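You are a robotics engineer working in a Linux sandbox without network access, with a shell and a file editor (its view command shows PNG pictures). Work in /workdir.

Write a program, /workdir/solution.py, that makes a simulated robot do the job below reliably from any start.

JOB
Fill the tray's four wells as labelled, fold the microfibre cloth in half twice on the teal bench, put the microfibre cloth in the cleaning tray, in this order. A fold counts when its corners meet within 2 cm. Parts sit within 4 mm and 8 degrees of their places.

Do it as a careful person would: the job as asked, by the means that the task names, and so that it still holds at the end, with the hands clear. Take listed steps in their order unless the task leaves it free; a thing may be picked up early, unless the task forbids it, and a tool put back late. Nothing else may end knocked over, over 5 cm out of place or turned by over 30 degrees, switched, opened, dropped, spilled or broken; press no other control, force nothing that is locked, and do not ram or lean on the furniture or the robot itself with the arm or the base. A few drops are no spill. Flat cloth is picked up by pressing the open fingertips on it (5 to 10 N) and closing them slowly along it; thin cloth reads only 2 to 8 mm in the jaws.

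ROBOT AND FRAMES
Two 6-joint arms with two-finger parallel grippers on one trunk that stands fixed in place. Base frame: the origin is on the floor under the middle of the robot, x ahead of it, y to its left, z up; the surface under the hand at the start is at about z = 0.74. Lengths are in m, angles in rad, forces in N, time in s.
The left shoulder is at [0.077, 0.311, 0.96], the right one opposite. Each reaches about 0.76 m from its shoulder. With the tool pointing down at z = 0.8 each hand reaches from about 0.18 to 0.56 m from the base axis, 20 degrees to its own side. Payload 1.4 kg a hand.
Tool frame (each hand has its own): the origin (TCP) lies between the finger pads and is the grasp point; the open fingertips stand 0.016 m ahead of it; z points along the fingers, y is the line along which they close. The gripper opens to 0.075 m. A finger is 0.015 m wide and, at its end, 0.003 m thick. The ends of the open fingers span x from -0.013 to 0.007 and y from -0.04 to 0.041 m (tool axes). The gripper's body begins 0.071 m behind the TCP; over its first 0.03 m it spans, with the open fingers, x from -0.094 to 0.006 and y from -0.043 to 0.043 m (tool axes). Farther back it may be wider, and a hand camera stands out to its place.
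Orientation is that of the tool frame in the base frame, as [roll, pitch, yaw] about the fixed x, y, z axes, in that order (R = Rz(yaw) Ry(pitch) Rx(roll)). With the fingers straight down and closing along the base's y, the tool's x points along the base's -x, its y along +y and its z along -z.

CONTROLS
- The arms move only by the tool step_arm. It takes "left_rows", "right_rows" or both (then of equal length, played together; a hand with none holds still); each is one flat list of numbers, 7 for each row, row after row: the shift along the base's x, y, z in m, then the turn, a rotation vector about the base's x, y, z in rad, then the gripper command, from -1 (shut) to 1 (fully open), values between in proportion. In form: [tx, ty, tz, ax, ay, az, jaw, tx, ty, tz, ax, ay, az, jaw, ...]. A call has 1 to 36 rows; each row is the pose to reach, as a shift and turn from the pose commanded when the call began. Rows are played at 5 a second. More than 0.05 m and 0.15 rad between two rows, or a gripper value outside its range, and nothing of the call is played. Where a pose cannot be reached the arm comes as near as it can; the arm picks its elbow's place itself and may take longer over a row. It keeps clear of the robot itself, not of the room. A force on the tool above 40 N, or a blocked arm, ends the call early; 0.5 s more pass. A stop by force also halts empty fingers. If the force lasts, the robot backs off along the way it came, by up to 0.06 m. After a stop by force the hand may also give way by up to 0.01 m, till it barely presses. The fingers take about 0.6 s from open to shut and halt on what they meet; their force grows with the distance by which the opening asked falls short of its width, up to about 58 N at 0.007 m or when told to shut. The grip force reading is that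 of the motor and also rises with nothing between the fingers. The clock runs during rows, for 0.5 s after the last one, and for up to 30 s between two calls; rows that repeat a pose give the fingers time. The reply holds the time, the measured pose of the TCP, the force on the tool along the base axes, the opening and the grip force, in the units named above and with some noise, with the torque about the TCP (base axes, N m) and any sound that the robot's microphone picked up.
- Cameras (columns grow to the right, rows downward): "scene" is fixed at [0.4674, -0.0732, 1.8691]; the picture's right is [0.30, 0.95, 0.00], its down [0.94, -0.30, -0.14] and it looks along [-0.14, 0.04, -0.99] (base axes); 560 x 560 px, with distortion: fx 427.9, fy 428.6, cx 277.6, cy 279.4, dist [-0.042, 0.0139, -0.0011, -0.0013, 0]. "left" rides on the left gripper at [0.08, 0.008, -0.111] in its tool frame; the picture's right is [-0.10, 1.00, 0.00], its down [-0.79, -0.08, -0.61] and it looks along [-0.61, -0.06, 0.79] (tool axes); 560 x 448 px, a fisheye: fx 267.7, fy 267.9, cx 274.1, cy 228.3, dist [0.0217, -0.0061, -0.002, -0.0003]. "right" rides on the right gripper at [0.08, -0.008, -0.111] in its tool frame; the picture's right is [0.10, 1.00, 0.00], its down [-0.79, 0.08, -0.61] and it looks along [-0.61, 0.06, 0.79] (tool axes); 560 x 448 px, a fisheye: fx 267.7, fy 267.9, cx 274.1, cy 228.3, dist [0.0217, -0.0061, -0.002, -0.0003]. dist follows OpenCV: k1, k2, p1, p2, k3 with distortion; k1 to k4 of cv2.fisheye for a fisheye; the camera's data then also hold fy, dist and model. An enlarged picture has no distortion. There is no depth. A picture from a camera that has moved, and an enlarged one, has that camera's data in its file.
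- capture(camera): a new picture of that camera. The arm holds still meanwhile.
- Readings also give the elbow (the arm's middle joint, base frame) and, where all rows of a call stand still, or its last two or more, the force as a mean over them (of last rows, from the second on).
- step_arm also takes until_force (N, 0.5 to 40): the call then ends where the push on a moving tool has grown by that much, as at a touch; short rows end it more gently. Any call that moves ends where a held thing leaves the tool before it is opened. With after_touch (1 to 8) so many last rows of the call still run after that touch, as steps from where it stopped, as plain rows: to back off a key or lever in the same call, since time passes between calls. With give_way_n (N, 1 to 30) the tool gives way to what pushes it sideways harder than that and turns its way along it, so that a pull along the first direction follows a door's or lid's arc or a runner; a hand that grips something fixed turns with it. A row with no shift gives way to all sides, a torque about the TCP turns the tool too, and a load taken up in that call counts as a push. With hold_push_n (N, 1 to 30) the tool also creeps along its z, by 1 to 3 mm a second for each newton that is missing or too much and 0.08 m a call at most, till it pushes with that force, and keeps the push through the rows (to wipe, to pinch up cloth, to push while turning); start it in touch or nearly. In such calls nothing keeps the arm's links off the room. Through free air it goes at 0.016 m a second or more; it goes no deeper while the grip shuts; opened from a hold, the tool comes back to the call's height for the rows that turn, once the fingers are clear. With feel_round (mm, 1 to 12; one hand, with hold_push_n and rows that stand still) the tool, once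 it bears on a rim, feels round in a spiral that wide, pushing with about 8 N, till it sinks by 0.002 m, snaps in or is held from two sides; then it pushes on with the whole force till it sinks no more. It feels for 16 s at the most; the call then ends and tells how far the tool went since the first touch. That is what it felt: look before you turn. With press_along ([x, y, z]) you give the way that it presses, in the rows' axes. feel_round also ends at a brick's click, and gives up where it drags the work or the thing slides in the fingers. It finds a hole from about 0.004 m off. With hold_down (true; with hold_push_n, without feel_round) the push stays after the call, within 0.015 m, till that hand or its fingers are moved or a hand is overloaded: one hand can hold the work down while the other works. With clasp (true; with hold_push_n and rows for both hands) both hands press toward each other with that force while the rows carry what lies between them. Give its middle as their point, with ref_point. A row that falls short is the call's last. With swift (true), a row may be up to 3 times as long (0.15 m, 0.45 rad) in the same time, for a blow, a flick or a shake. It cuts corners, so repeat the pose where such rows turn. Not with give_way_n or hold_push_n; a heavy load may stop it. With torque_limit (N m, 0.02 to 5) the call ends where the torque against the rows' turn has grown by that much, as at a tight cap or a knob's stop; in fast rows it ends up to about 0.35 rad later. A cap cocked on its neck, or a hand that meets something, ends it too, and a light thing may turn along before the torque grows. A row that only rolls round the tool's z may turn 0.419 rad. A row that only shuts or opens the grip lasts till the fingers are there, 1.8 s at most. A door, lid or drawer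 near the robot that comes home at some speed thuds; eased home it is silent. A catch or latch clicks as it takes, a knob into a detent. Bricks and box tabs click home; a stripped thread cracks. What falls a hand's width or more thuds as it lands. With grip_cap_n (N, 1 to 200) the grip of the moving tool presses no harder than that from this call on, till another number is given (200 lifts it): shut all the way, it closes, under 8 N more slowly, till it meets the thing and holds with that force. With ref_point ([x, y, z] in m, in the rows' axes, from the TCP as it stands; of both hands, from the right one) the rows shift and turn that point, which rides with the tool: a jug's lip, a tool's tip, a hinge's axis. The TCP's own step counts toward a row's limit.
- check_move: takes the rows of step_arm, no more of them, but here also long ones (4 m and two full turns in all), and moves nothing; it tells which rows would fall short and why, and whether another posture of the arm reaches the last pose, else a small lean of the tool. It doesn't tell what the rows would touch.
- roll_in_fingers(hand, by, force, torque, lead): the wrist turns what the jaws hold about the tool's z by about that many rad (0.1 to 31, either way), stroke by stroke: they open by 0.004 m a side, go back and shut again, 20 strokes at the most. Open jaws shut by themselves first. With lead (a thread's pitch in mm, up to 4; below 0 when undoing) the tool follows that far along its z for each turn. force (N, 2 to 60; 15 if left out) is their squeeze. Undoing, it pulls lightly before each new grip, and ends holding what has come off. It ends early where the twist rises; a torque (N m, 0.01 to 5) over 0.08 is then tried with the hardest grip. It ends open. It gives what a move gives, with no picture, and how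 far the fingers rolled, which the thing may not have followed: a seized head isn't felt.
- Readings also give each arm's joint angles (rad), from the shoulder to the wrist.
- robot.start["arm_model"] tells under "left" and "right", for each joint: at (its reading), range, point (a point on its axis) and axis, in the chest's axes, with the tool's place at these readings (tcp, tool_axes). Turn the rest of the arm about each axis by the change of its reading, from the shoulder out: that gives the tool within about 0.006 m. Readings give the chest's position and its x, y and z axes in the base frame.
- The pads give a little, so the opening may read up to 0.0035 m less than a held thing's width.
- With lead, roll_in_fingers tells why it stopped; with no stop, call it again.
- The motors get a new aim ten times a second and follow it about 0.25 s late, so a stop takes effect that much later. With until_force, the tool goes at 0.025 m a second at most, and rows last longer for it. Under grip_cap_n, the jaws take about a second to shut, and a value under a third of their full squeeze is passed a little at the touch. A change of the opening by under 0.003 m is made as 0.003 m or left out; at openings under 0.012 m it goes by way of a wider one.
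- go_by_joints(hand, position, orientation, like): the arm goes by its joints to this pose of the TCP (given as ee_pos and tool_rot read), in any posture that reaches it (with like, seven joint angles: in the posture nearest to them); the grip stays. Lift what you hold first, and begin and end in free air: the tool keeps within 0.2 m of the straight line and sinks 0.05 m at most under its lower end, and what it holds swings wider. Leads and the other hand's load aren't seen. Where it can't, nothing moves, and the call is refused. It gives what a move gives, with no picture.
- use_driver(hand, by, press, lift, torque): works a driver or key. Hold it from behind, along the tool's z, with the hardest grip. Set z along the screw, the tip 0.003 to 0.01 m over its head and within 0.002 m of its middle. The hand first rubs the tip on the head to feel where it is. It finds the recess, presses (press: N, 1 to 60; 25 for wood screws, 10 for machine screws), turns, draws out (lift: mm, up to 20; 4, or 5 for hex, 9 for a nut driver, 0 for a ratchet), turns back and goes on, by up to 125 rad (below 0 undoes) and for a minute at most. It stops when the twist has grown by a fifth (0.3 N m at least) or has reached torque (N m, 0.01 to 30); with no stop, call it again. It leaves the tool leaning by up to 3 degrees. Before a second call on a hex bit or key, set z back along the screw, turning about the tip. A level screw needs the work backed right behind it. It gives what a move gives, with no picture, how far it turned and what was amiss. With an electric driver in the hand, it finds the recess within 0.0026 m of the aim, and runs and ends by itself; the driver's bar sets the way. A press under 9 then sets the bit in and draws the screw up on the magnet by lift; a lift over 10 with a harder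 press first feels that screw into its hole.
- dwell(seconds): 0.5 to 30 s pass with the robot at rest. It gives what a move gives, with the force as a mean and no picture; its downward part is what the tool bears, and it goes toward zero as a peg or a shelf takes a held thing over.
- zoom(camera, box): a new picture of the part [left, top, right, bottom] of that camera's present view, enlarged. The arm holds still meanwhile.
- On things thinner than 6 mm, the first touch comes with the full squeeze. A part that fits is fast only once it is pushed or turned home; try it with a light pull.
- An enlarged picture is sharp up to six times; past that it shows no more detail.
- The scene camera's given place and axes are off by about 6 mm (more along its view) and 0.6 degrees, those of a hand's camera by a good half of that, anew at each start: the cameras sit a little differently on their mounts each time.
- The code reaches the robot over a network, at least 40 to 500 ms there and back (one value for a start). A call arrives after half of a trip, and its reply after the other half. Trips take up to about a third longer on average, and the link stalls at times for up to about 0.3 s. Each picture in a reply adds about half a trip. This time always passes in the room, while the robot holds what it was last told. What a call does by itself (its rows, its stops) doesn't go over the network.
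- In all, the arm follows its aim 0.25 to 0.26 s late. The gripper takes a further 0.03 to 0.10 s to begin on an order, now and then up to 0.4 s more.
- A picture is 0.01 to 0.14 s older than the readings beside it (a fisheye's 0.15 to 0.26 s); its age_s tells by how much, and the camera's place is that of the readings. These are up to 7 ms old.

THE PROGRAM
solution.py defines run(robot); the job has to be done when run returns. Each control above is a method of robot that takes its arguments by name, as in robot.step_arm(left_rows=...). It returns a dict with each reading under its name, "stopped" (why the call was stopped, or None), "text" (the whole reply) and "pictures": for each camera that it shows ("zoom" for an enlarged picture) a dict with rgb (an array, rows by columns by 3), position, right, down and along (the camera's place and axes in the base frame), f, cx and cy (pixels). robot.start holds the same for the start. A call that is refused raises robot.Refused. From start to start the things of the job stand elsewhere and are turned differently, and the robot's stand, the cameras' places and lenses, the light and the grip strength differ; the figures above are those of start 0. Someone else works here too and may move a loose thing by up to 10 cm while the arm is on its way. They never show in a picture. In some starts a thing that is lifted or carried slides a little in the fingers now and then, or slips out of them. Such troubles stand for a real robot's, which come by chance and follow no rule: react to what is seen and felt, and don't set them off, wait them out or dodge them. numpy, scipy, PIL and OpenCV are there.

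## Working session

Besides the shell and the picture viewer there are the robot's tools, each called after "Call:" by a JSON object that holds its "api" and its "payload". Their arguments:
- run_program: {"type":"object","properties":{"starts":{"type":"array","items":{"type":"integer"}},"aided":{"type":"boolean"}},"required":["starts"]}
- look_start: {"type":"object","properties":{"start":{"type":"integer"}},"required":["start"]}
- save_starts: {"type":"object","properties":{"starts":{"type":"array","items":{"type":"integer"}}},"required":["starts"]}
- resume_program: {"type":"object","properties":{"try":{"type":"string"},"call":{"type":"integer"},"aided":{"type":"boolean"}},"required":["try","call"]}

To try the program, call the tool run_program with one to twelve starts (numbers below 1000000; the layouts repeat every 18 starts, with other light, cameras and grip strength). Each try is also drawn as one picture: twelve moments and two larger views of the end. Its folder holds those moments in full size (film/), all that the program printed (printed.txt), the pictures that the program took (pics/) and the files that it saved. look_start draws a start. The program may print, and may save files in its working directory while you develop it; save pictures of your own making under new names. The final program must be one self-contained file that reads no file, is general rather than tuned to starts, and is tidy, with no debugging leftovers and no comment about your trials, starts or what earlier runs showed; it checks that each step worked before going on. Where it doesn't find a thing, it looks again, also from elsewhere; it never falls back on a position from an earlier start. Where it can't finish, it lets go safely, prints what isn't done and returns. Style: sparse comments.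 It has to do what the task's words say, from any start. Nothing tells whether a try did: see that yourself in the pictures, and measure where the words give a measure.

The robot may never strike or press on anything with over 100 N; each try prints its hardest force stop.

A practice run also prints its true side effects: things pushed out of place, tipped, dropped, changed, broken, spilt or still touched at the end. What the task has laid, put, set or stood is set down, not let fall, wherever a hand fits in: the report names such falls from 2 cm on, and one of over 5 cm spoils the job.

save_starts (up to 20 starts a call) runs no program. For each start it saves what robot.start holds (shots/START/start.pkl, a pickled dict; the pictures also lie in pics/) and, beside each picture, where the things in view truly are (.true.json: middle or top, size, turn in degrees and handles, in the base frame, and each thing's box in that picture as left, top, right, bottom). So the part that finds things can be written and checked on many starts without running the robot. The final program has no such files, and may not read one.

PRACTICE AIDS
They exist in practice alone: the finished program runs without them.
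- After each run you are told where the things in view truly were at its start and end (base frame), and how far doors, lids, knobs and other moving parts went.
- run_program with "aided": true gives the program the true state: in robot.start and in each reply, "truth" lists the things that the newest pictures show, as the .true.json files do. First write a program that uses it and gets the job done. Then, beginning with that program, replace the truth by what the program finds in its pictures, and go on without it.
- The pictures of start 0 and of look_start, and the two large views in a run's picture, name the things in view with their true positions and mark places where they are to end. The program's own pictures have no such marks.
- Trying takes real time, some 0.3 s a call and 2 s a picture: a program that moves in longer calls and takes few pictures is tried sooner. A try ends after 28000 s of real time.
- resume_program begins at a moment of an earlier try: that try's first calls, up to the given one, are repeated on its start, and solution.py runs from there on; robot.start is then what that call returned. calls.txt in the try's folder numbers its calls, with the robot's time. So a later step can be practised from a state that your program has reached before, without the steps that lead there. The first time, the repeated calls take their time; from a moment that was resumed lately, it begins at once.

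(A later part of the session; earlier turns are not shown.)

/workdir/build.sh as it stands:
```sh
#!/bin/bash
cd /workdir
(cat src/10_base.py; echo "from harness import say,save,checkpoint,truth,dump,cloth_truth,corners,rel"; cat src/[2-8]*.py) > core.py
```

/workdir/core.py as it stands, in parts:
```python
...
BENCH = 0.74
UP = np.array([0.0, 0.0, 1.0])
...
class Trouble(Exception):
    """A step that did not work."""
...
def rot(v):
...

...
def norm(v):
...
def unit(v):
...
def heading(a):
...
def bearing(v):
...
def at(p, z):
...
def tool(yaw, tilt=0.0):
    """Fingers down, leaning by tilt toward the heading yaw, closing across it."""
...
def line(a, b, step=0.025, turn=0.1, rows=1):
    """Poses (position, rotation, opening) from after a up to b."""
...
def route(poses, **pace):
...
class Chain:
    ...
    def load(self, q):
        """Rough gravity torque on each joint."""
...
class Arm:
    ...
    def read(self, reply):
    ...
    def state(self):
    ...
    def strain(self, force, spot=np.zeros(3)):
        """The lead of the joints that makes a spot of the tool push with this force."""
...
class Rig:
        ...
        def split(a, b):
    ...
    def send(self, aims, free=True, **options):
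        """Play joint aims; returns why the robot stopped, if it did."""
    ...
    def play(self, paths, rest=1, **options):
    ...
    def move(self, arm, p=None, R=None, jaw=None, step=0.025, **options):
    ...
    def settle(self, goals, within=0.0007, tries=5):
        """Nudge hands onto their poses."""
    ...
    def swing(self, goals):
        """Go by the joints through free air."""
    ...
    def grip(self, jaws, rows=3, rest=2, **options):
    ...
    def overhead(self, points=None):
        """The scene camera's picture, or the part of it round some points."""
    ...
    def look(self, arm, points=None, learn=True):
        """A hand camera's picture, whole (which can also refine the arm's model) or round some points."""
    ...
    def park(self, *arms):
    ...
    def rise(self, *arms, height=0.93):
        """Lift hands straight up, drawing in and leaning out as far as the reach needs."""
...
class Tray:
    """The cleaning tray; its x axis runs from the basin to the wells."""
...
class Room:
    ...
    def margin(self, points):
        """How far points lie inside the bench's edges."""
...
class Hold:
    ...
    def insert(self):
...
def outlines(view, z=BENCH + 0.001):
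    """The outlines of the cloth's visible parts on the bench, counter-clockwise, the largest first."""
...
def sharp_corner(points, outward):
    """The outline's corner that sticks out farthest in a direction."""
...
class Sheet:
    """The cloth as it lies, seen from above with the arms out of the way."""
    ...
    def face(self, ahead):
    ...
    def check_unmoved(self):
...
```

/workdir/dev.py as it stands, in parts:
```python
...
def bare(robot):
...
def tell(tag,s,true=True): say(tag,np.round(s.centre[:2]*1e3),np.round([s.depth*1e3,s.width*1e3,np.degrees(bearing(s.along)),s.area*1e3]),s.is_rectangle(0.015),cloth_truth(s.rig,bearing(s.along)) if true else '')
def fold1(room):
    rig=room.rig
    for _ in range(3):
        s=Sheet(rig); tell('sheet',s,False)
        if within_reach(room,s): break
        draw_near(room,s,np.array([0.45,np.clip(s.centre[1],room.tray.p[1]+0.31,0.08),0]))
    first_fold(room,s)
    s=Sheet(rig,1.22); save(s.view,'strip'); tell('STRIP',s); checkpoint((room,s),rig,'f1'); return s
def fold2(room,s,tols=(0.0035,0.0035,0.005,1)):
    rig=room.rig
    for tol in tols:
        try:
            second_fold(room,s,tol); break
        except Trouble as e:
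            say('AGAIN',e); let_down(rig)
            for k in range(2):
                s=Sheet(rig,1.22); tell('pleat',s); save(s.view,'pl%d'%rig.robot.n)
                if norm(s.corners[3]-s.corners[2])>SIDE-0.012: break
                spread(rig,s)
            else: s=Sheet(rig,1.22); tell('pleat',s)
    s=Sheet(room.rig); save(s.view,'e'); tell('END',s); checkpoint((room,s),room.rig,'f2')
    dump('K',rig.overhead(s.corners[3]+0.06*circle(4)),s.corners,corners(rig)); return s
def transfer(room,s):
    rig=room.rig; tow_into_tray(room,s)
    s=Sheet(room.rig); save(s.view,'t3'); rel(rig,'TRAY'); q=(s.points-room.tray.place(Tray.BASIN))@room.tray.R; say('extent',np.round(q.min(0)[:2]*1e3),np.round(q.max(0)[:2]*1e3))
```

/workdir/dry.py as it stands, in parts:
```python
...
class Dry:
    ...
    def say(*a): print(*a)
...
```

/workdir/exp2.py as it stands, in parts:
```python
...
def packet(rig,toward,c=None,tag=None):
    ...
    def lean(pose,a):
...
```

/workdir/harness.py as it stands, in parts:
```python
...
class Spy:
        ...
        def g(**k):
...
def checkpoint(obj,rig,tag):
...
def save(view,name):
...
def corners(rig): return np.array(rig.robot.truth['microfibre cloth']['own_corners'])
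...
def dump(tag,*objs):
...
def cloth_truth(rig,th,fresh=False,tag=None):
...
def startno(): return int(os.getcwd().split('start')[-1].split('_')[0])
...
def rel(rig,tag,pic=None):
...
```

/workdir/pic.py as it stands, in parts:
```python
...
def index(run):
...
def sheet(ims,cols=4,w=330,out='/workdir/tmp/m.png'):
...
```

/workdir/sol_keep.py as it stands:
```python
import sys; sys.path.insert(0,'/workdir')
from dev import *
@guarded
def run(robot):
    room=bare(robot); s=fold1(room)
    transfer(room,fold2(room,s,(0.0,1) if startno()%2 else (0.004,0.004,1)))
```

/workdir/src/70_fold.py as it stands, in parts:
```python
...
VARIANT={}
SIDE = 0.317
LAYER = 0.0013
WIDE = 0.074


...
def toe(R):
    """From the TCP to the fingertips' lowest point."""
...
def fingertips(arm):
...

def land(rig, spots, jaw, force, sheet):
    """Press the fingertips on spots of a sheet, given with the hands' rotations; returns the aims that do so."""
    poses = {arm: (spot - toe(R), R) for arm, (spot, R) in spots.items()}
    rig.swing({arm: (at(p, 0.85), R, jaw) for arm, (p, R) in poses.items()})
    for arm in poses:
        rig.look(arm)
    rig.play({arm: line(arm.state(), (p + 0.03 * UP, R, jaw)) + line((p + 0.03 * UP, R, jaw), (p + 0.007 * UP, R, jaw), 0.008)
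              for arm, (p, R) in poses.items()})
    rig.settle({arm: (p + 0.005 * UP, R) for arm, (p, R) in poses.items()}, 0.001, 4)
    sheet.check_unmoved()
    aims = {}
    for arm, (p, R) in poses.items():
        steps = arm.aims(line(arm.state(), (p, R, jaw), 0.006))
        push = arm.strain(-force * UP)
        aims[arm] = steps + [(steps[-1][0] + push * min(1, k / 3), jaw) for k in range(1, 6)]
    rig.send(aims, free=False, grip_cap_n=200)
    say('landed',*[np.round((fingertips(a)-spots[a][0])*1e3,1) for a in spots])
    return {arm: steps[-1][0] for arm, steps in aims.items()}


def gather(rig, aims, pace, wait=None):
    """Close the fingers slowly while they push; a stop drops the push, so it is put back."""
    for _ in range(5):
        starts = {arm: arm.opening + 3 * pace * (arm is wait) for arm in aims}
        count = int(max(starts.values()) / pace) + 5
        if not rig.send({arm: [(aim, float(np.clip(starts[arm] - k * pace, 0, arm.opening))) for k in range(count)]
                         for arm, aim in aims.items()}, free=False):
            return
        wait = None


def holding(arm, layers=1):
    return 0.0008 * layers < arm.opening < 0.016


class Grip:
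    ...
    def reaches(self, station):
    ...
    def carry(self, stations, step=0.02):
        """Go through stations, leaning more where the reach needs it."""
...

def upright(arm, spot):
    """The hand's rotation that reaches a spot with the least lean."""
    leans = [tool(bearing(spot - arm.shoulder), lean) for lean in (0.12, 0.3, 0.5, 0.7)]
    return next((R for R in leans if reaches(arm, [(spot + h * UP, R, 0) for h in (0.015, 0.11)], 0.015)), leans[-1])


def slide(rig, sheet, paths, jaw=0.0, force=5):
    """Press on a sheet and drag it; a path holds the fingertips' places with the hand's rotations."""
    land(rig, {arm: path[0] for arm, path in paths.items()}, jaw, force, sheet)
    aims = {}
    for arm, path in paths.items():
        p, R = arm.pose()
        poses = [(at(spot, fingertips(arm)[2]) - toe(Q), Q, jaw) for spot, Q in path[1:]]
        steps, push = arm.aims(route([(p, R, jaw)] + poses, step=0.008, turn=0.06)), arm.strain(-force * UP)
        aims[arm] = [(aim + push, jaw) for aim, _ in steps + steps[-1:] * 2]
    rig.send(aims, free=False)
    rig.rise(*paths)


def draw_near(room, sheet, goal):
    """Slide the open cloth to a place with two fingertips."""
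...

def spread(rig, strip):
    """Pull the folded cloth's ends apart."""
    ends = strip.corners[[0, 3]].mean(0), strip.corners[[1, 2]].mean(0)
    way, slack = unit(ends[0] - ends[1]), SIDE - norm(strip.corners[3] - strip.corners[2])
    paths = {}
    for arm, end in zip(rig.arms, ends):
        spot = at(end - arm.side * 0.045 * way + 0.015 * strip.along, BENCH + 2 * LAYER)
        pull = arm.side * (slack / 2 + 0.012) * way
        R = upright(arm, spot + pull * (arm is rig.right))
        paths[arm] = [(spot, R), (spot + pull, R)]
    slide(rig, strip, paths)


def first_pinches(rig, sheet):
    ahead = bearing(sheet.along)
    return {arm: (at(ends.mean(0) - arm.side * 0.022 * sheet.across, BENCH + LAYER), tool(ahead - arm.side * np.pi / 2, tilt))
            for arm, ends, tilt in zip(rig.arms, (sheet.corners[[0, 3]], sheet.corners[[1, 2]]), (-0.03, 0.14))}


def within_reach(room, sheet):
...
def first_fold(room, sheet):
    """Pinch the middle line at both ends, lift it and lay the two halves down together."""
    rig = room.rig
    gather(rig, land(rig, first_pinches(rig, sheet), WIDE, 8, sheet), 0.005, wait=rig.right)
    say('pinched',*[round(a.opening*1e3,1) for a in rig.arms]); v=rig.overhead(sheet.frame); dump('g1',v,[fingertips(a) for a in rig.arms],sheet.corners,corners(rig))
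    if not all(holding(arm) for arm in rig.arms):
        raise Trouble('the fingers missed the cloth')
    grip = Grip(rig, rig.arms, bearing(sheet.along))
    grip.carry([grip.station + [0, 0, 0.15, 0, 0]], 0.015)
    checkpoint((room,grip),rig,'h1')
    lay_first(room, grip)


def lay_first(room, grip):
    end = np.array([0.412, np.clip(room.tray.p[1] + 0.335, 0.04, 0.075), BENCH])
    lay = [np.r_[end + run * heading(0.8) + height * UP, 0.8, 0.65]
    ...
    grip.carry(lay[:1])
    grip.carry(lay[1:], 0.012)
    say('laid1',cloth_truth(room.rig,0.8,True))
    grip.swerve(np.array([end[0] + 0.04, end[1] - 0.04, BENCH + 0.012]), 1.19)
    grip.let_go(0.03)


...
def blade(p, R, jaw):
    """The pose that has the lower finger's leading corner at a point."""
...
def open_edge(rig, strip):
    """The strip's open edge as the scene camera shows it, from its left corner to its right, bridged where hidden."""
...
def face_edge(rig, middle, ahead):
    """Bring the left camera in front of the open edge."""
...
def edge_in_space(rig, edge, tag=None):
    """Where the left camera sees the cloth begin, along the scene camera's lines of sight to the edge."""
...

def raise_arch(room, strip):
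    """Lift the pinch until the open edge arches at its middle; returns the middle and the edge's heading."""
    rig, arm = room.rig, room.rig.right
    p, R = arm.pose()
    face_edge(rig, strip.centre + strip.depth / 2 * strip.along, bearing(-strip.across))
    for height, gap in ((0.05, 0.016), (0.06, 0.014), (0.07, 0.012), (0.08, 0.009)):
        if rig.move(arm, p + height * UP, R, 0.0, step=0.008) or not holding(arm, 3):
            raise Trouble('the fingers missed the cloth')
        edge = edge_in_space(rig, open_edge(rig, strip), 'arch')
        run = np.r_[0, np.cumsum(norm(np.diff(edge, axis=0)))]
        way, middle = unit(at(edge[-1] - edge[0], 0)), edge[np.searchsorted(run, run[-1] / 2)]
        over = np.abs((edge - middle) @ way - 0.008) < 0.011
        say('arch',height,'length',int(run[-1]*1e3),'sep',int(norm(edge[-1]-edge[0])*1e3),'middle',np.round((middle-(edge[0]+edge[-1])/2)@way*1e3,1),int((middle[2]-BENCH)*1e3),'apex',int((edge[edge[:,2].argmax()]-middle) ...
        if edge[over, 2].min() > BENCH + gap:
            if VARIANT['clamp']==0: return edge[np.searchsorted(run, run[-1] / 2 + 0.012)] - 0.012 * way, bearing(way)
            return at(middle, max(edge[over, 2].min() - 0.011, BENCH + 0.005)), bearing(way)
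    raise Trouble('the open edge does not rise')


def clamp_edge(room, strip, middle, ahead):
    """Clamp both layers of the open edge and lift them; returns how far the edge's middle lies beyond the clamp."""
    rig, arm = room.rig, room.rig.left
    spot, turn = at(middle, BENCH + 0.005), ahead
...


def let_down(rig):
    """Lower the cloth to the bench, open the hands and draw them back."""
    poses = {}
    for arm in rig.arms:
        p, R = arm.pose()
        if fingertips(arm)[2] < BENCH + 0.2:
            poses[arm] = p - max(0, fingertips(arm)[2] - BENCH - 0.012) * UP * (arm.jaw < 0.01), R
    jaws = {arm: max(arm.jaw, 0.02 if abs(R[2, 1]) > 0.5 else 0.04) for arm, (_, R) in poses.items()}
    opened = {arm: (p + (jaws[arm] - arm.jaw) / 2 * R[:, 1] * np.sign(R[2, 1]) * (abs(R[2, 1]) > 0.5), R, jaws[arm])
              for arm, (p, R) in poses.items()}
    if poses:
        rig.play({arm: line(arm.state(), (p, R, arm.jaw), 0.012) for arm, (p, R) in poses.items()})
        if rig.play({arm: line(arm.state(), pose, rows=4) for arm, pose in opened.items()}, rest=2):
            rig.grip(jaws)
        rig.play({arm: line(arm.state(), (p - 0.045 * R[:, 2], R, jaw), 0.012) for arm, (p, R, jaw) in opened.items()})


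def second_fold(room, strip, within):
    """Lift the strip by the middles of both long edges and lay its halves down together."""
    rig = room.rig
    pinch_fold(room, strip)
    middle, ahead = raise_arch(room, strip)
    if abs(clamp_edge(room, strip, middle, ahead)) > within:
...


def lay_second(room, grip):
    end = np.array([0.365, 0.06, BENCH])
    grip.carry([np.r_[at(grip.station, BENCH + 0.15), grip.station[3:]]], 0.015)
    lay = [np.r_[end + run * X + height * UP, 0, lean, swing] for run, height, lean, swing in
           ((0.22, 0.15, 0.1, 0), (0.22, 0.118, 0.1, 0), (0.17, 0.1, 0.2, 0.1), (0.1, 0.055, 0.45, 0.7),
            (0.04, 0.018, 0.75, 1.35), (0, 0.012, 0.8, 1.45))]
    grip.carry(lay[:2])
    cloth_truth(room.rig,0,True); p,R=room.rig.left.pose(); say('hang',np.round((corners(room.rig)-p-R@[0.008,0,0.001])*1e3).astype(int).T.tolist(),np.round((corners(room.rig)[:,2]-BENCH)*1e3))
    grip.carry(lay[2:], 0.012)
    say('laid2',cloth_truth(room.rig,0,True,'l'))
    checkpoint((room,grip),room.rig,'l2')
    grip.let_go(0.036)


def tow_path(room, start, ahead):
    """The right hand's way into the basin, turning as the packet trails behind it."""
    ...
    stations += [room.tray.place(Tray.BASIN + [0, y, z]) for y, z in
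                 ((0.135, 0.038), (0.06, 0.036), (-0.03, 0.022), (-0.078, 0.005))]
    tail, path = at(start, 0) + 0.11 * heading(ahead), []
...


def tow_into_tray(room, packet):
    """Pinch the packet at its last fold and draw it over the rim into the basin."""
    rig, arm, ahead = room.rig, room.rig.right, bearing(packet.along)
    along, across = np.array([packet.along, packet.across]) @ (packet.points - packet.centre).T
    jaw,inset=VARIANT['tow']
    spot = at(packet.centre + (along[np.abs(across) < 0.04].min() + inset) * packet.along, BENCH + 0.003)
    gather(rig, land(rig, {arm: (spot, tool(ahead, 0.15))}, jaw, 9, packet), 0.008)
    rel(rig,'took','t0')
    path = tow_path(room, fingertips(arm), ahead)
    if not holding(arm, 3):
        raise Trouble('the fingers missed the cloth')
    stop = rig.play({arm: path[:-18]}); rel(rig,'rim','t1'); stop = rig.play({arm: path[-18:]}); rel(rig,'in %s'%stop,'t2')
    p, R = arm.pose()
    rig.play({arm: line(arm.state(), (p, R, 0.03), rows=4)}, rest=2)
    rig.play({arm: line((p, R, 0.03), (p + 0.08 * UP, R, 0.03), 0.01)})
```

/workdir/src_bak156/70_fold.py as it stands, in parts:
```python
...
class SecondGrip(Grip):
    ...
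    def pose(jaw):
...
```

View /workdir/tmp/m.png

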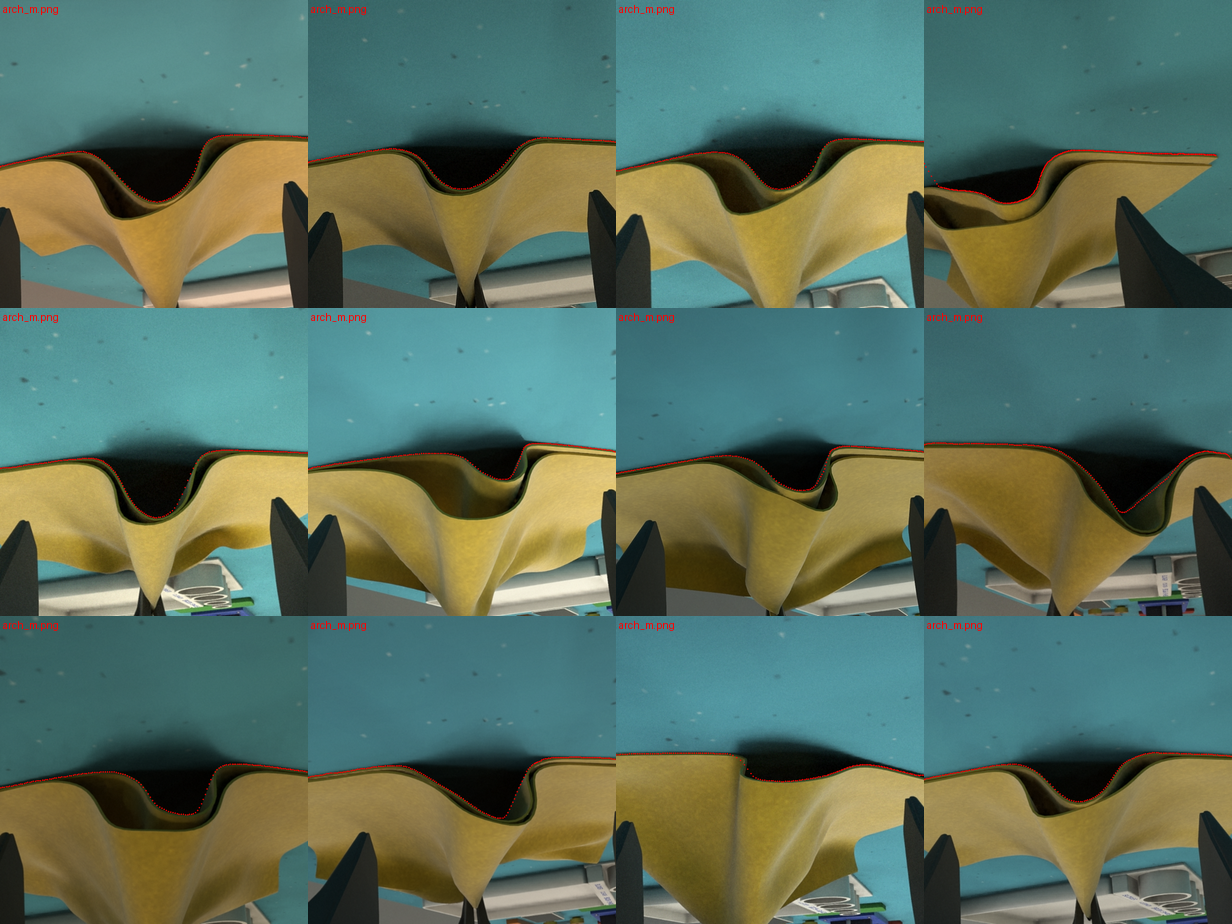

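```bash
cd /workdir; cat > t9.py <<'EOF'
import sys,pickle,glob,re; sys.path.insert(0,'/workdir')
from core import *
rows=[]
for r in sorted(glob.glob('runs/157_*')+glob.glob('runs/155_*')):
    txt=open(r+'/dev.txt').read().split('\n'); n=int(r.split('start')[1])
    k=0; lev=None
    for l in txt:
        if l.startswith('arch'): k+=1; last=l
        if l.startswith('AGAIN'): break
        if l.startswith('level'): lev=l; break
    if not lev: continue
    d=sorted(glob.glob(r+'/dump_*_arch.pkl'),key=lambda f:int(f.split('dump_')[1].split('_')[0]))[k-1]
    e0,edge,view=pickle.load(open(d,'rb'))
    t=np.array(re.search(r'true \[([^]]*)\]',lev).group(1).split(),float); off=(t[1]+t[3])/2-3
    if abs(t[3]-t[1])<235: continue
    room,strip=pickle.load(open(r+'/cp_f1.pkl','rb')); w0=-strip.across
    run=np.r_[0,np.cumsum(norm(np.diff(edge,axis=0)))]; way=unit(at(edge[-1]-edge[0],0)); mid=edge[np.searchsorted(run,run[-1]/2)]
    var='mid' if '155' in r[:9] else ['beyond','norise'][n%2]
    aim=edge[np.searchsorted(run,run[-1]/2+0.012)]-0.012*way if var=='beyond' else mid
    N=(strip.corners[2]+strip.corners[3])/2; f=lambda p:(p-N)@w0*1e3
    h=edge[:,2]-BENCH; wt=np.clip(h-0.5*h.max(),0,1)
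    sep=norm(edge[-1]-edge[0])
    print(n,'%-6s off %5.1f aim %5.1f ideal %5.1f | chord %5.1f arc %5.1f apex %5.1f  h %2d len %3d sep %3d turn %4.1f  K %5.1f %5.1f lift %s'%(var,off,f(aim),f(aim)+off,f((edge[0]+edge[-1])/2),f(mid),f(wt@edge/wt.sum()),h.max()*1e3,run[-1]*1e3,sep*1e3,np.degrees(bearing(way)-bearing(w0)),(edge[0]-strip.corners[3])@w0*1e3,(edge[-1]-strip.corners[2])@w0*1e3,last.split()[1]))
EOF
python t9.py
```

```text
341 mid    off  -9.0 aim   5.9 ideal  -3.1 | chord  -3.0 arc   5.9 apex  15.4  h 33 len 312 sep 274 turn -3.4  K  18.8 -24.8 lift 0.06
343 mid    off  -1.5 aim  -3.6 ideal  -5.1 | chord  -3.2 arc  -3.6 apex  -2.7  h 32 len 319 sep 281 turn -0.2  K  16.2 -22.6 lift 0.05
345 mid    off  -9.0 aim  -5.8 ideal -14.8 | chord  -5.0 arc  -5.8 apex   5.8  h 30 len 309 sep 267 turn  1.2  K  20.1 -30.1 lift 0.06
346 mid    off   4.0 aim  -7.3 ideal  -3.3 | chord  -5.5 arc  -7.3 apex  -1.4  h 27 len 323 sep 279 turn -1.3  K  14.9 -25.9 lift 0.06
348 mid    off   6.0 aim  -3.2 ideal   2.8 | chord  -3.6 arc  -3.2 apex  -1.7  h 37 len 320 sep 275 turn -0.4  K  17.7 -24.9 lift 0.05
350 mid    off  -3.5 aim  -5.2 ideal  -8.7 | chord  -3.1 arc  -5.2 apex   3.9  h 23 len 317 sep 284 turn  1.3  K  13.7 -19.9 lift 0.06
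351 mid    off   8.5 aim -10.8 ideal  -2.3 | chord  -1.6 arc -10.8 apex -17.2  h 48 len 323 sep 269 turn  2.4  K  23.2 -26.3 lift 0.05
354 mid    off   2.0 aim  -2.0 ideal   0.0 | chord  -2.6 arc  -2.0 apex  -3.6  h 41 len 320 sep 274 turn  0.6  K  19.2 -24.5 lift 0.05
360 beyond off  -1.5 aim  -1.8 ideal  -3.3 | chord  -0.7 arc  -0.9 apex   0.3  h 38 len 319 sep 271 turn  1.1  K  22.6 -23.9 lift 0.06
361 norise off   0.5 aim  -4.0 ideal  -3.5 | chord  -4.3 arc  -4.0 apex  -3.0  h 30 len 317 sep 284 turn -0.5  K  12.4 -21.0 lift 0.05
362 beyond off   9.0 aim  -6.0 ideal   3.0 | chord  -4.2 arc  -5.2 apex  -2.3  h 32 len 314 sep 272 turn  0.6  K  18.3 -26.6 lift 0.06
364 beyond off   0.0 aim  -2.0 ideal  -2.0 | chord   1.2 arc   0.1 apex  -3.0  h 40 len 319 sep 272 turn  2.8  K  24.3 -21.9 lift 0.05
365 norise off -10.5 aim   4.3 ideal  -6.2 | chord  -3.3 arc   4.3 apex  13.9  h 25 len 310 sep 273 turn -3.0  K  20.9 -27.5 lift 0.07
366 beyond off  -7.0 aim  -0.9 ideal  -7.9 | chord  -5.6 arc   1.3 apex   9.4  h 28 len 313 sep 278 turn -1.9  K  15.1 -26.4 lift 0.06
369 norise off  -5.5 aim  -4.5 ideal -10.0 | chord  -9.2 arc  -4.5 apex   0.5  h 36 len 312 sep 275 turn  2.1  K  12.4 -30.9 lift 0.05
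370 beyond off -15.0 aim  -4.8 ideal -19.8 | chord  -5.1 arc  -4.7 apex  -0.6  h 19 len 307 sep 277 turn -5.8  K  14.2 -24.4 lift 0.08
371 norise off  -4.5 aim  -6.8 ideal -11.3 | chord  -5.0 arc  -6.8 apex  -2.9  h 28 len 318 sep 284 turn  0.6  K  11.8 -21.8 lift 0.05
```

```bash
cd /workdir; cat > d2.py <<'EOF'
import sys,glob,re,numpy as np
for r in sorted(glob.glob('/workdir/runs/%s_*'%sys.argv[1])):
    out=[]
    for l in open(r+'/dev.txt'):
        m=re.search(r'max +(\d+) pairs.*along \[([^]]*)\] across \[([^]]*)\]',l)
        t=l.split()[0] if l.strip() else ''
        if t=='VAR': out.append(l[4:].strip().replace("'","").replace(' ',''))
        if t=='level': out.append('off'+l.split('off')[1].split()[0])
        if t in('AGAIN','TROUBLE') or t.startswith('core.'): out.append(l.strip()[:60])
        if m and t in sys.argv[2].split(','):
            a,c=(np.array(m.group(k).split(),int) for k in (2,3))
            o=re.search(r'open ([\d.]+)',l)
            out.append('%s%s %s: '%(t,'(%s)'%o.group(1) if o and t=='took' else '',m.group(1))+' '.join('%d/%d'%(a[k]-a[1],c[k]-c[1]) for k in (2,0,3)))
    print(r[-3:],' | '.join(out))
EOF
python d2.py 157 END,took,rim,in,TRAY | grep TRAY; python mont.py tmp/m.png 5 0.45 $(for s in 360 366 371; do for f in e t0 t1 t2 t3; do echo runs/157_start$s/$f.png; done; done)
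```

```text
360 {clamp:0,tow:(0.06,0.022)} | off0.4 | END 20: -1/2 -4/6 -19/-4 | took(6.2) 20: -20/6 -4/6 -19/-4 | rim 37: -33/16 -2/2 -17/-9 | in 41: -37/17 -1/-1 -9/-8 | TRAY 39: -36/17 -1/2 -10/-4
362 {clamp:0,tow:(0.06,0.01)} | off9.9 | END 42: -9/4 -33/21 -38/19 | took(3.5) 43: -19/11 -30/27 -35/26 | rim 45: -19/9 -32/28 -37/27 | in 44: -19/8 -35/27 -34/26 | TRAY 43: -20/9 -34/28 -34/27
365 {clamp:1,tow:(0.06,0.01)} | off-9.7 | END 35: -12/9 21/-4 11/3 | took(4.7) 23: -9/10 11/-1 2/4 | rim 17: -8/9 6/-2 -3/2 | in 17: -9/6 5/-3 -4/-3 | TRAY 16: -9/7 3/-2 -6/-1
366 {clamp:0,tow:(0.06,0.022)} | off-5.7 | END 17: 0/0 1/1 -13/11 | took(4.8) 19: -5/1 0/3 -15/13 | rim 13: -9/0 1/2 -8/10 | in 11: -11/1 0/1 -4/5 | TRAY 10: -10/-1 0/1 -5/4
368 {clamp:0,tow:(0.06,0.01)} | off47.8 | END 25: -6/5 11/-14 -1/-15 | took(8.4) 26: -5/6 12/-14 1/-16 | rim 28: -10/5 11/-15 -1/-14 | in 27: -10/6 10/-13 -1/-10 | TRAY 30: -13/7 10/-13 -1/-10
369 {clamp:1,tow:(0.06,0.022)} | off-3.4 | END 30: 2/-1 0/-10 -26/-13 | took(4.4) 29: -5/0 -1/-9 -26/-15 | rim 29: -9/0 -1/-9 -26/-14 | in 20: -12/4 -1/-9 -18/-10 | TRAY 21: -11/3 -1/-9 -19/-10
371 {clamp:1,tow:(0.06,0.01)} | off-4.8 | END 18: -6/4 9/-6 -3/-10 | took(3.6) 24: -14/6 8/-6 -6/-8 | rim 27: -17/5 8/-6 -6/-8 | in 32: -22/8 7/-6 -10/-5 | TRAY 29: -22/8 4/-6 -13/-5
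```

View /workdir/tmp/m.png

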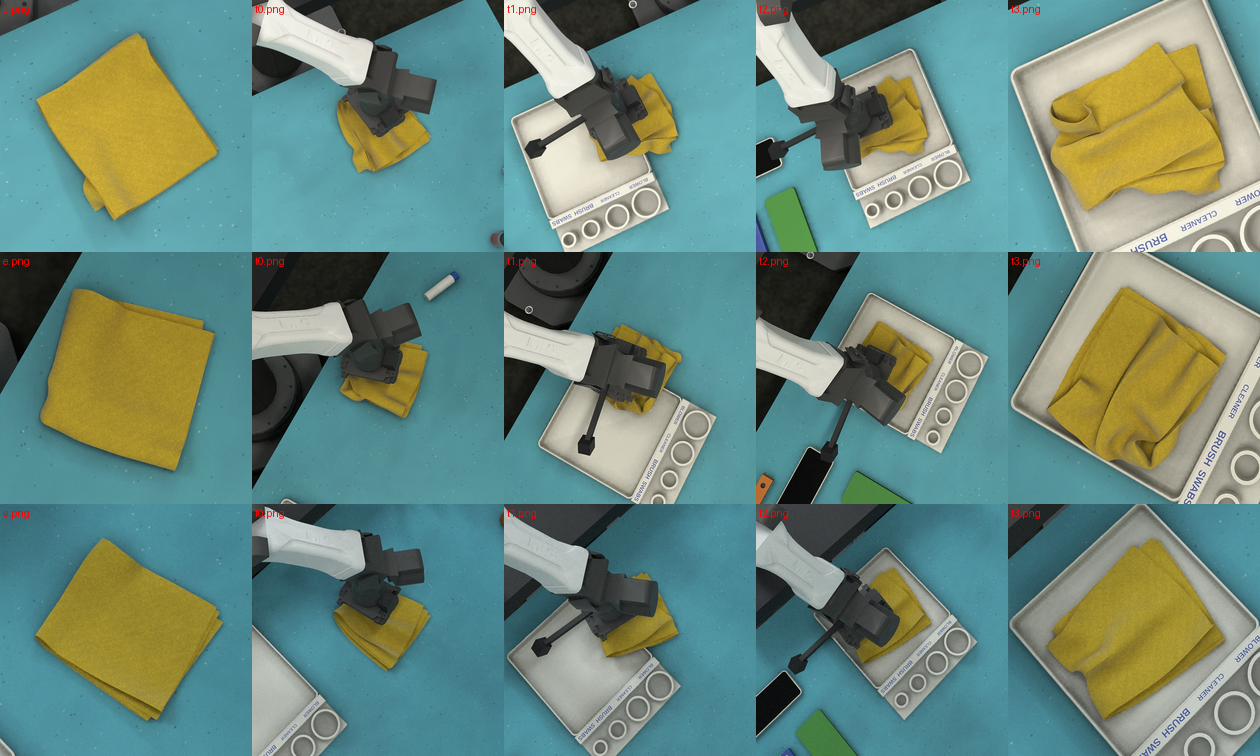

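```bash
cd /workdir; cat > t10.py <<'EOF'
import sys,pickle,glob,re; sys.path.insert(0,'/workdir')
from core import *
for r in sorted(glob.glob('runs/157_*')+glob.glob('runs/155_*')):
    txt=open(r+'/dev.txt').read().split('\n')
    v,tips,before,C=pickle.load(open(glob.glob(r+'/dump_*_g1.pkl')[0],'rb'))
    al=unit(before[3]+before[2]-before[0]-before[1])
    rings=outlines(v); P=np.vstack(rings); q=np.array([sharp_corner(max(rings,key=lambda g:(g@w).max()),w) for w in [unit(c-before.mean(0)) for c in before]])
    e=[(norm(C[a]-t)-norm(C[b]-t))*1e3 for (a,b),t in zip(((3,0),(2,1)),tips)]
    s=[(norm(q[a]-t)-norm(q[b]-t))*1e3 for (a,b),t in zip(((3,0),(2,1)),tips)]
    st=[l for l in txt if l.startswith('STRIP')][0]
    print(r[-3:],[l for l in txt if l.startswith('pinched')][0][8:],'true',np.round(e),'seen',np.round(s),'sum',np.round([(norm(C[a]-t)+norm(C[b]-t))*1e3 for (a,b),t in zip(((3,0),(2,1)),tips)]),re.search(r'pairs +\d+ +\d+',st).group(0),re.search(r'\] (\[[^]]*\] \w+)',st).group(1))
EOF
python t10.py
```

```text
340 3.1 3.1 true [-1.  3.] seen [23.  4.] sum [253. 255.] pairs  4  2 [140. 315.  68.  45.] True
341 3.2 2.9 true [3. 1.] seen [5. 4.] sum [242. 253.] pairs 14 14 [138. 306.  66.  45.] True
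342 3.1 2.9 true [-2. -5.] seen [-46.  -2.] sum [253. 253.] pairs  4  3 [141. 312.  68.  45.] True
343 3.7 3.5 true [-3.  2.] seen [-1. -1.] sum [253. 255.] pairs  4  3 [138. 318.  67.  45.] True
344 4.2 2.8 true [-2.  3.] seen [-3.  3.] sum [251. 257.] pairs  4  2 [140. 315.  69.  45.] True
345 3.9 4.4 true [-2.  3.] seen [ -1. -17.] sum [253. 254.] pairs  3  2 [139. 318.  67.  45.] True
346 3.6 2.7 true [-3.  4.] seen [-2.  4.] sum [251. 254.] pairs  4  2 [140. 315.  67.  45.] True
348 3.9 3.1 true [-2.  4.] seen [-1. -8.] sum [252. 252.] pairs  3  2 [137. 318.  67.  45.] True
350 3.0 3.6 true [-2.  2.] seen [-1.  4.] sum [251. 254.] pairs  4  2 [141. 313.  67.  45.] True
351 3.1 2.6 true [1. 4.] seen [3. 4.] sum [252. 256.] pairs  3  4 [142. 314.  67.  46.] True
352 3.9 3.1 true [-4. -0.] seen [-2. 28.] sum [252. 253.] pairs  3  3 [140. 315.  67.  46.] True
354 3.7 3.4 true [-2.  3.] seen [-4.  5.] sum [252. 253.] pairs  4  2 [140. 317.  67.  45.] True
360 3.1 2.7 true [-3. -4.] seen [-2. -5.] sum [252. 255.] pairs  3  3 [141. 314.  68.  45.] True
361 3.2 2.9 true [2. 2.] seen [1. 4.] sum [256. 252.] pairs  4  3 [141. 318.  67.  45.] True
362 3.2 2.6 true [-2.  1.] seen [-2.  2.] sum [253. 254.] pairs  3  2 [140. 316.  68.  45.] True
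363 3.2 3.2 true [-2. 12.] seen [-1. 13.] sum [252. 249.] pairs  4  7 [136. 313.  70.  46.] False
364 3.4 3.0 true [-2.  6.] seen [-1.  7.] sum [251. 254.] pairs  3  3 [139. 316.  68.  46.] True
365 3.1 2.9 true [-2.  3.] seen [-1. -4.] sum [253. 251.] pairs  4  4 [139. 313.  68.  46.] True
366 3.6 2.9 true [-2.  3.] seen [-0.  5.] sum [252. 253.] pairs  3  2 [138. 315.  69.  45.] True
367 3.6 3.6 true [-2.  5.] seen [-3.  4.] sum [253. 253.] pairs  3  3 [141. 310.  67.  46.] True
368 3.9 3.3 true [-3.  4.] seen [ 5. 10.] sum [251. 253.] pairs  3  2 [141. 314.  67.  46.] True
369 3.0 4.0 true [-2. -5.] seen [ 0. -3.] sum [254. 248.] pairs  5  6 [140. 309.  66.  46.] True
370 2.1 2.7 true [28. -3.] seen [31.  8.] sum [284. 255.] pairs 36 14 [155. 313.  62.  50.] True
371 3.3 2.6 true [-4.  2.] seen [22.  2.] sum [253. 253.] pairs  3  2 [140. 312.  67.  45.] True
```

```bash
cd /workdir; python - <<'EOF'
p='src/70_fold.py'; s=open(p).read()
def cut(s,a,b,new):
    i=s.index(a); j=s.index(b,i) if b else len(s); return s[:i]+new+s[j:]
s=cut(s,'def land(','def gather','''def bear_on(rig, poses, force):
    """Lower hands to poses at which the fingertips touch, and push; returns the aims that do so."""
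    aims = {}
    for arm, (p, R) in poses.items():
        steps = arm.aims(line(arm.state(), (p, R, arm.jaw), 0.006))
        push = arm.strain(-force * UP)
        aims[arm] = steps + [(steps[-1][0] + push * min(1, k / 3), arm.jaw) for k in range(1, 6)]
    rig.send(aims, free=False, grip_cap_n=200)
    return {arm: steps[-1][0] for arm, steps in aims.items()}


def land(rig, spots, jaw, force, sheet):
    """Press the fingertips on spots of a sheet, given with the hands' rotations."""
    poses = {arm: (spot - toe(R), R) for arm, (spot, R) in spots.items()}
    rig.swing({arm: (at(p, 0.85), R, jaw) for arm, (p, R) in poses.items()})
    for arm in poses:
        rig.look(arm)
    rig.play({arm: route([arm.state(), (p + 0.03 * UP, R, jaw)]) + line((p + 0.03 * UP, R, jaw), (p + 0.007 * UP, R, jaw), 0.008)
              for arm, (p, R) in poses.items()})
    rig.settle({arm: (p + 0.005 * UP, R) for arm, (p, R) in poses.items()}, 0.001, 4)
    sheet.check_unmoved()
    return bear_on(rig, poses, force)


''')
s=cut(s,'def holding','def holding','''def unpinch(rig, arms):
    """Open pinches while they push on the bench, which spreads the gathered cloth again."""
    aims = bear_on(rig, {arm: (at(fingertips(arm), BENCH + LAYER) - toe(R), R) for arm in arms for R in [arm.pose()[1]]}, 5)
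    for _ in range(3):
        if not rig.send({arm: [(aim, min(WIDE, arm.opening + 0.008 * k)) for k in range(1, 12)] for arm, aim in aims.items()}, free=False):
            break
    rig.rise(*arms)


def work_fingers(rig, arm, pin, R, jaw, force):
    """Bring the pushing fingers slowly to an opening, while the left one stays on its spot."""
    push = arm.strain(-force * UP)
    for _ in range(4):
        jaws = [*np.linspace(arm.opening, jaw, int(abs(arm.opening - jaw) / 0.004) + 2)[1:], jaw, jaw, jaw, jaw]
        aims = arm.aims([(pin - toe(R) - width / 2 * R[:, 1], R, width) for width in jaws])
        if not rig.send({arm: [(aim + push, width) for aim, width in aims]}, free=False):
            return


''')
s=cut(s,'def upright','def slide','''def upright(arm, spot, yaw=None):
    """The hand's rotation that reaches a spot with the least lean."""
    out = unit(at(spot - arm.shoulder, 0))
    leans = [rot(lean * np.cross(out, UP)) @ tool(bearing(out) if yaw is None else yaw) for lean in (0.12, 0.3, 0.5, 0.7)]
    return next((R for R in leans if reaches(arm, [(spot + h * UP, R, 0) for h in (0.015, 0.11)], 0.015)), leans[-1])


''')
s=cut(s,'def spread','def first_pinches','''def spread(rig, strip):
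    """Pull the folded cloth's ends apart."""
    ends = strip.corners[[0, 3]].mean(0), strip.corners[[1, 2]].mean(0)
    way, slack = unit(ends[0] - ends[1]), SIDE - norm(ends[0] - ends[1])
    paths = {}
    for arm, end, share, yaw in zip(rig.arms, ends, (0.6, 0.4), (bearing(strip.along) - 0.3, None)):
        spot = at(end - arm.side * 0.03 * way, BENCH + 2 * LAYER)
        pull = arm.side * (share * slack + 0.008) * way
        R = upright(arm, spot + pull * (arm is rig.right), yaw)
        paths[arm] = [(spot, R), (spot + pull, R)]
    slide(rig, strip, paths)


''')
s=s.replace("""; v=rig.overhead(sheet.frame); dump('g1',v,[fingertips(a) for a in rig.arms],sheet.corners,corners(rig))
    if not all(holding(arm) for arm in rig.arms):
        raise Trouble('the fingers missed the cloth')""","""
    if not all(holding(arm, 3) for arm in rig.arms):
        unpinch(rig, rig.arms)
        raise Trouble('the fingers slipped on the cloth')""")
s=s.replace("    checkpoint((room,grip),rig,'h1')\n","").replace("    say('laid1',cloth_truth(room.rig,0.8,True))\n","")
s=cut(s,'def raise_arch','def clamp_edge','''def raise_arch(room, strip):
    """Lift the pinch until the open edge arches; returns a point under the edge's middle, and the edge's heading."""
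    rig, arm = room.rig, room.rig.right
    p, R = arm.pose()
    for height, gap in ((0.052, 0.015), (0.064, 0.012), (0.078, 0.008)):
        if rig.move(arm, p + height * UP, R, 0.0, step=0.008) or not holding(arm, 3):
            raise Trouble('the fingers missed the cloth')
        rig.park(rig.left)
        edge = open_edge(rig, strip)
        way = unit(edge[-1] - edge[0])
        face_edge(rig, strip.centre + strip.depth / 2 * strip.along, bearing(-strip.across))
        edge = edge_in_space(rig, edge, 'arch')
        beyond = (edge - (edge[0] + edge[-1]) / 2) @ way + CLAMP_SHY
        room_below = edge[np.abs(beyond - 0.008) < 0.011, 2].min() - BENCH
        say('arch',height,'sep',int(norm(edge[-1]-edge[0])*1e3),'apex',int(beyond[edge[:,2].argmax()]*1e3),int((edge[:,2].max()-BENCH)*1e3),'clear',int(room_below*1e3))
        if room_below > gap:
            return at(edge[np.abs(beyond).argmin()], BENCH + max(room_below - 0.011, 0.005)), bearing(way)
    raise Trouble('the open edge does not rise')


''')
s=s.replace("WIDE = 0.074","WIDE = 0.074\nCLAMP_SHY = 0.003")
s=cut(s,'def let_down','def second_fold','''def let_down(rig):
    """Lower what the hands hold to the bench, open them and draw them back."""
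    low = [arm for arm in rig.arms if arm.pose()[0][2] < BENCH + 0.2]
    shut = [arm for arm in low if arm.jaw < 0.01]
    lying = [arm for arm in low if abs(arm.pose()[1][2, 1]) > 0.5]
    try:
        if shut:
            drops = {arm: max(0.0, fingertips(arm)[2] - BENCH - 0.012) for arm in shut}
            rig.play({arm: line(arm.state(), (arm.pose()[0] - drop * UP, arm.pose()[1], arm.jaw), 0.012) for arm, drop in drops.items()})
        for arm in lying:
            p, R = arm.pose()
            tip, out, jaw = p + R @ [0.008, arm.opening / 2, 0.017], -unit(at(R[:, 2], 0)), max(arm.jaw, 0.018)
            rig.play({arm: line(arm.state(), blade(tip, R, jaw), rows=4)}, rest=2)
            rig.play({arm: route([arm.state(), blade(tip + 0.04 * out, R, jaw), blade(tip + 0.05 * out + 0.08 * UP, R, jaw)], step=0.012)})
        pinching = [arm for arm in shut if arm not in lying and holding(arm)]
        if pinching:
            unpinch(rig, pinching)
    except OutOfReach:
        rig.grip({arm: max(arm.jaw, 0.03) for arm in low})


''')
s=cut(s,'def lay_second','    grip.carry(lay[:2])','''def lay_second(room, grip):
    end = np.array([0.34, 0.06, BENCH])
    while room.margin(end) < 0.052:
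        end[0] += 0.002
    grip.carry([np.r_[at(grip.station, BENCH + 0.15), grip.station[3:]]], 0.015)
    lay = [np.r_[end + run * X + height * UP, 0, lean, swing] for run, height, lean, swing in
           ((0.245, 0.15, 0.1, 0), (0.245, 0.112, 0.1, 0), (0.16, 0.092, 0.2, 0.1), (0.095, 0.055, 0.45, 0.7),
            (0.04, 0.018, 0.75, 1.35), (0, 0.012, 0.8, 1.45))]
''')
s=s.replace("""    say('laid2',cloth_truth(room.rig,0,True,'l'))
    checkpoint((room,grip),room.rig,'l2')
""","")
s=s.replace("(-0.078, 0.005)","(-0.072, 0.005)")
s=cut(s,'def tow_into_tray',None,'''def tow_into_tray(room, packet):
    """Pinch the packet at its last fold, gathering only its closed side, and draw it over the rim into the basin."""
    rig, arm, ahead = room.rig, room.rig.right, bearing(packet.along)
    along, across = np.array([packet.along, packet.across]) @ (packet.points - packet.centre).T
    jaw,inset,side=VARIANT['tow']
    nose = np.percentile(along[(np.abs(across + 0.015) < 0.035) & (along < 0)], 70)
    pin, R = at(packet.centre + (nose + inset) * packet.along + side * packet.across, BENCH + 0.003), tool(ahead, 0.15)
    land(rig, {arm: (pin - jaw / 2 * R[:, 1], R)}, jaw, 9, packet)
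    work_fingers(rig, arm, pin, R, 0.0, 9)
    rel(rig,'took','t0'); say('pin',np.round((fingertips(arm)-pin)@rot(ahead*UP)*1e3))
    if not holding(arm, 3):
        raise Trouble('the fingers missed the cloth')
    path = tow_path(room, fingertips(arm), ahead)
    stop = rig.play({arm: path}); rel(rig,'in %s'%stop,'t2')
    p, R = arm.pose()
    pin = at(fingertips(arm), BENCH + Tray.FLOOR + 0.003)
    bear_on(rig, {arm: (pin - toe(R), R)}, 5)
    work_fingers(rig, arm, pin, R, jaw - 0.01, 5)
    rig.move(arm, arm.pose()[0] + 0.08 * UP, step=0.01)
''')
open(p,'w').write(s)
s=open('dev.py').read()
s=cut(s,'def fold1','def transfer','''def fold1(room):
    rig=room.rig
    for _ in range(5):
        s=Sheet(rig); tell('sheet',s,False)
        try:
            if within_reach(room,s): first_fold(room,s); break
            draw_near(room,s,np.array([0.45,np.clip(s.centre[1],room.tray.p[1]+0.31,0.08),0]))
        except Trouble as e: say('AGAIN',e); let_down(rig)
    s=Sheet(rig,1.22); save(s.view,'strip'); tell('STRIP',s); checkpoint((room,s),rig,'f1'); return s
def fold2(room,s,tols):
    rig=room.rig
    for tol in tols:
        try:
            second_fold(room,s,tol); break
        except Trouble as e:
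            say('AGAIN',e); let_down(rig)
            for k in range(3):
                s=Sheet(rig,1.22); tell('pleat',s); save(s.view,'pl%d'%k)
                if min(norm(s.corners[3]-s.corners[2]),norm(s.corners[0]-s.corners[1])+0.008)>SIDE-0.012 or k==2: break
                spread(rig,s)
    s=Sheet(room.rig); save(s.view,'e'); tell('END',s); checkpoint((room,s),room.rig,'f2'); return s
''')
open('dev.py','w').write(s)
EOF
./build.sh; sed -n '/^def second_fold/,/^def lay_second/p' src/70_fold.py
cat > solution.py <<'EOF'
import sys; sys.path.insert(0,'/workdir')
from dev import *
@guarded
def run(robot):
    n=startno(); VARIANT.update(tow=[(0.06,0.014,0.005),(0.074,0.016,0.015)][n%2]); say('VAR',VARIANT)
    room=bare(robot); s=fold1(room); transfer(room,fold2(room,s,(0.005,1)))
EOF
sed -n 30,60p dry.py
```

```text
def second_fold(room, strip, within):
    """Lift the strip by the middles of both long edges and lay its halves down together."""
    rig = room.rig
    pinch_fold(room, strip)
    middle, ahead = raise_arch(room, strip)
    if abs(clamp_edge(room, strip, middle, ahead)) > within:
        raise Trouble('the clamp is not on the middle of the open edge')
    grip = SecondGrip(rig, ahead, strip.depth - 0.039)
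    rig.play({arm: line(arm.state(), pose, 0.01, rows=6) for arm, pose in grip.poses(grip.station).items()})
    checkpoint((room,strip,grip),rig,'g2')
    lay_second(room, grip)


def lay_second(room, grip):
        s.t+=len(rows if rows is not None else k.get('left_rows'))/35+0.5
        return s.reply()
    def capture(s,camera):
        r=s.reply(); r['pictures']={camera:s.pic}; return r
    def zoom(s,camera,box):
        r=s.reply(); r['pictures']={'zoom':s.pic}; return r
    def check_move(s,**k): return dict(text='')
if __name__=='__main__':
    run=sys.argv[1]
    os.makedirs('/workdir/tmp/dry_'+run.split('_')[1],exist_ok=True); os.chdir('/workdir/tmp/dry_'+run.split('_')[1])
    import harness,solution
    def say(*a): print(*a)
    def load(robot,r,tag):
        obj=pickle.load(open('/workdir/runs/%s/cp_%s.pkl'%(run,tag),'rb')); first=obj[0] if isinstance(obj,tuple) else obj; rig=getattr(first,'rig',first)
        dry=Dry(rig,run,0); dry.pic=load_pic(sorted(glob.glob('/workdir/runs/%s/pics/*%s*.png'%(run,sys.argv[2])),key=lambda f:int(os.path.basename(f).split('_')[0]))[int(sys.argv[3])])
        dry.truth=[dict(name='microfibre cloth',centre=[0.45,0.1,0.74],own_corners=np.tile([0.33,0.08,0.741],(4,1)),top_z=0),dict(name='tray',top=[0.313,-0.215,0.744])]
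        rig.robot=harness.Spy(dry); rig.map.locate=lambda *a:None; rig.robot.keep(dry.reply()); return obj
    import dev
    for m in (harness,core,solution,dev): m.say=say; m.load=load; m.checkpoint=lambda *a:None
    solution.run(None)
```

```bash
cd /workdir; cp solution.py sol_keep.py; cat > solution.py <<'EOF'
import sys; sys.path.insert(0,'/workdir')
from dev import *
import core
@guarded
def run(robot):
    room,s=load(robot,'157','f1'); rig=room.rig; VARIANT.update(tow=(0.06,0.014,0.005))
    Sheet.check_unmoved=lambda s:None; core.save=core.dump=core.rel=lambda *a:None; core.cloth_truth=lambda *a:''
    E=np.linspace(s.corners[3]+0.015*-s.across,s.corners[2]+0.015*s.across,300)
    core.open_edge=lambda rig,strip:E; core.edge_in_space=lambda rig,e,t:e+0.025*UP
    try: second_fold(room,s,-1)
    except Trouble as e: say('T',e); let_down(rig)
    rig.park(*rig.arms); s.corners=s.corners+np.array([-1,1,1,-1])[:,None]*0.04*s.across; spread(rig,s); say('spread ok')
    s.face(1.22); rig.park(*rig.arms); second_fold(room,s,1); rig.park(*rig.arms)
    _,p=pickle.load(open('/workdir/runs/157_start366/cp_f2.pkl','rb')); tow_into_tray(room,p); say('ok')
EOF
timeout 280 python dry.py 157_start366 zoom 17 2>&1 | tail -22 | cut -c1-160; cp sol_keep.py solution.py
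```

```text
pinched 4.0 
arch 0.052 sep 289 apex -141 26 clear 26
level 67 true [-146. -146. -146. -146.] seen [-143.   146.7] off -1.1 hands 18.2 open 4.0
T the clamp is not on the middle of the open edge
spread ok
pinched 4.0 
arch 0.052 sep 289 apex -141 26 clear 26
level 67 true [-146. -146. -146. -146.] seen [-143.   146.8] off -1.1 hands 18.3 open 4.0
hang [[-259, -259, -259, -259], [-42, -42, -42, -42], [-154, -154, -154, -154]] [1. 1. 1. 1.]
pin [-5. -8. -2.]
ok
```

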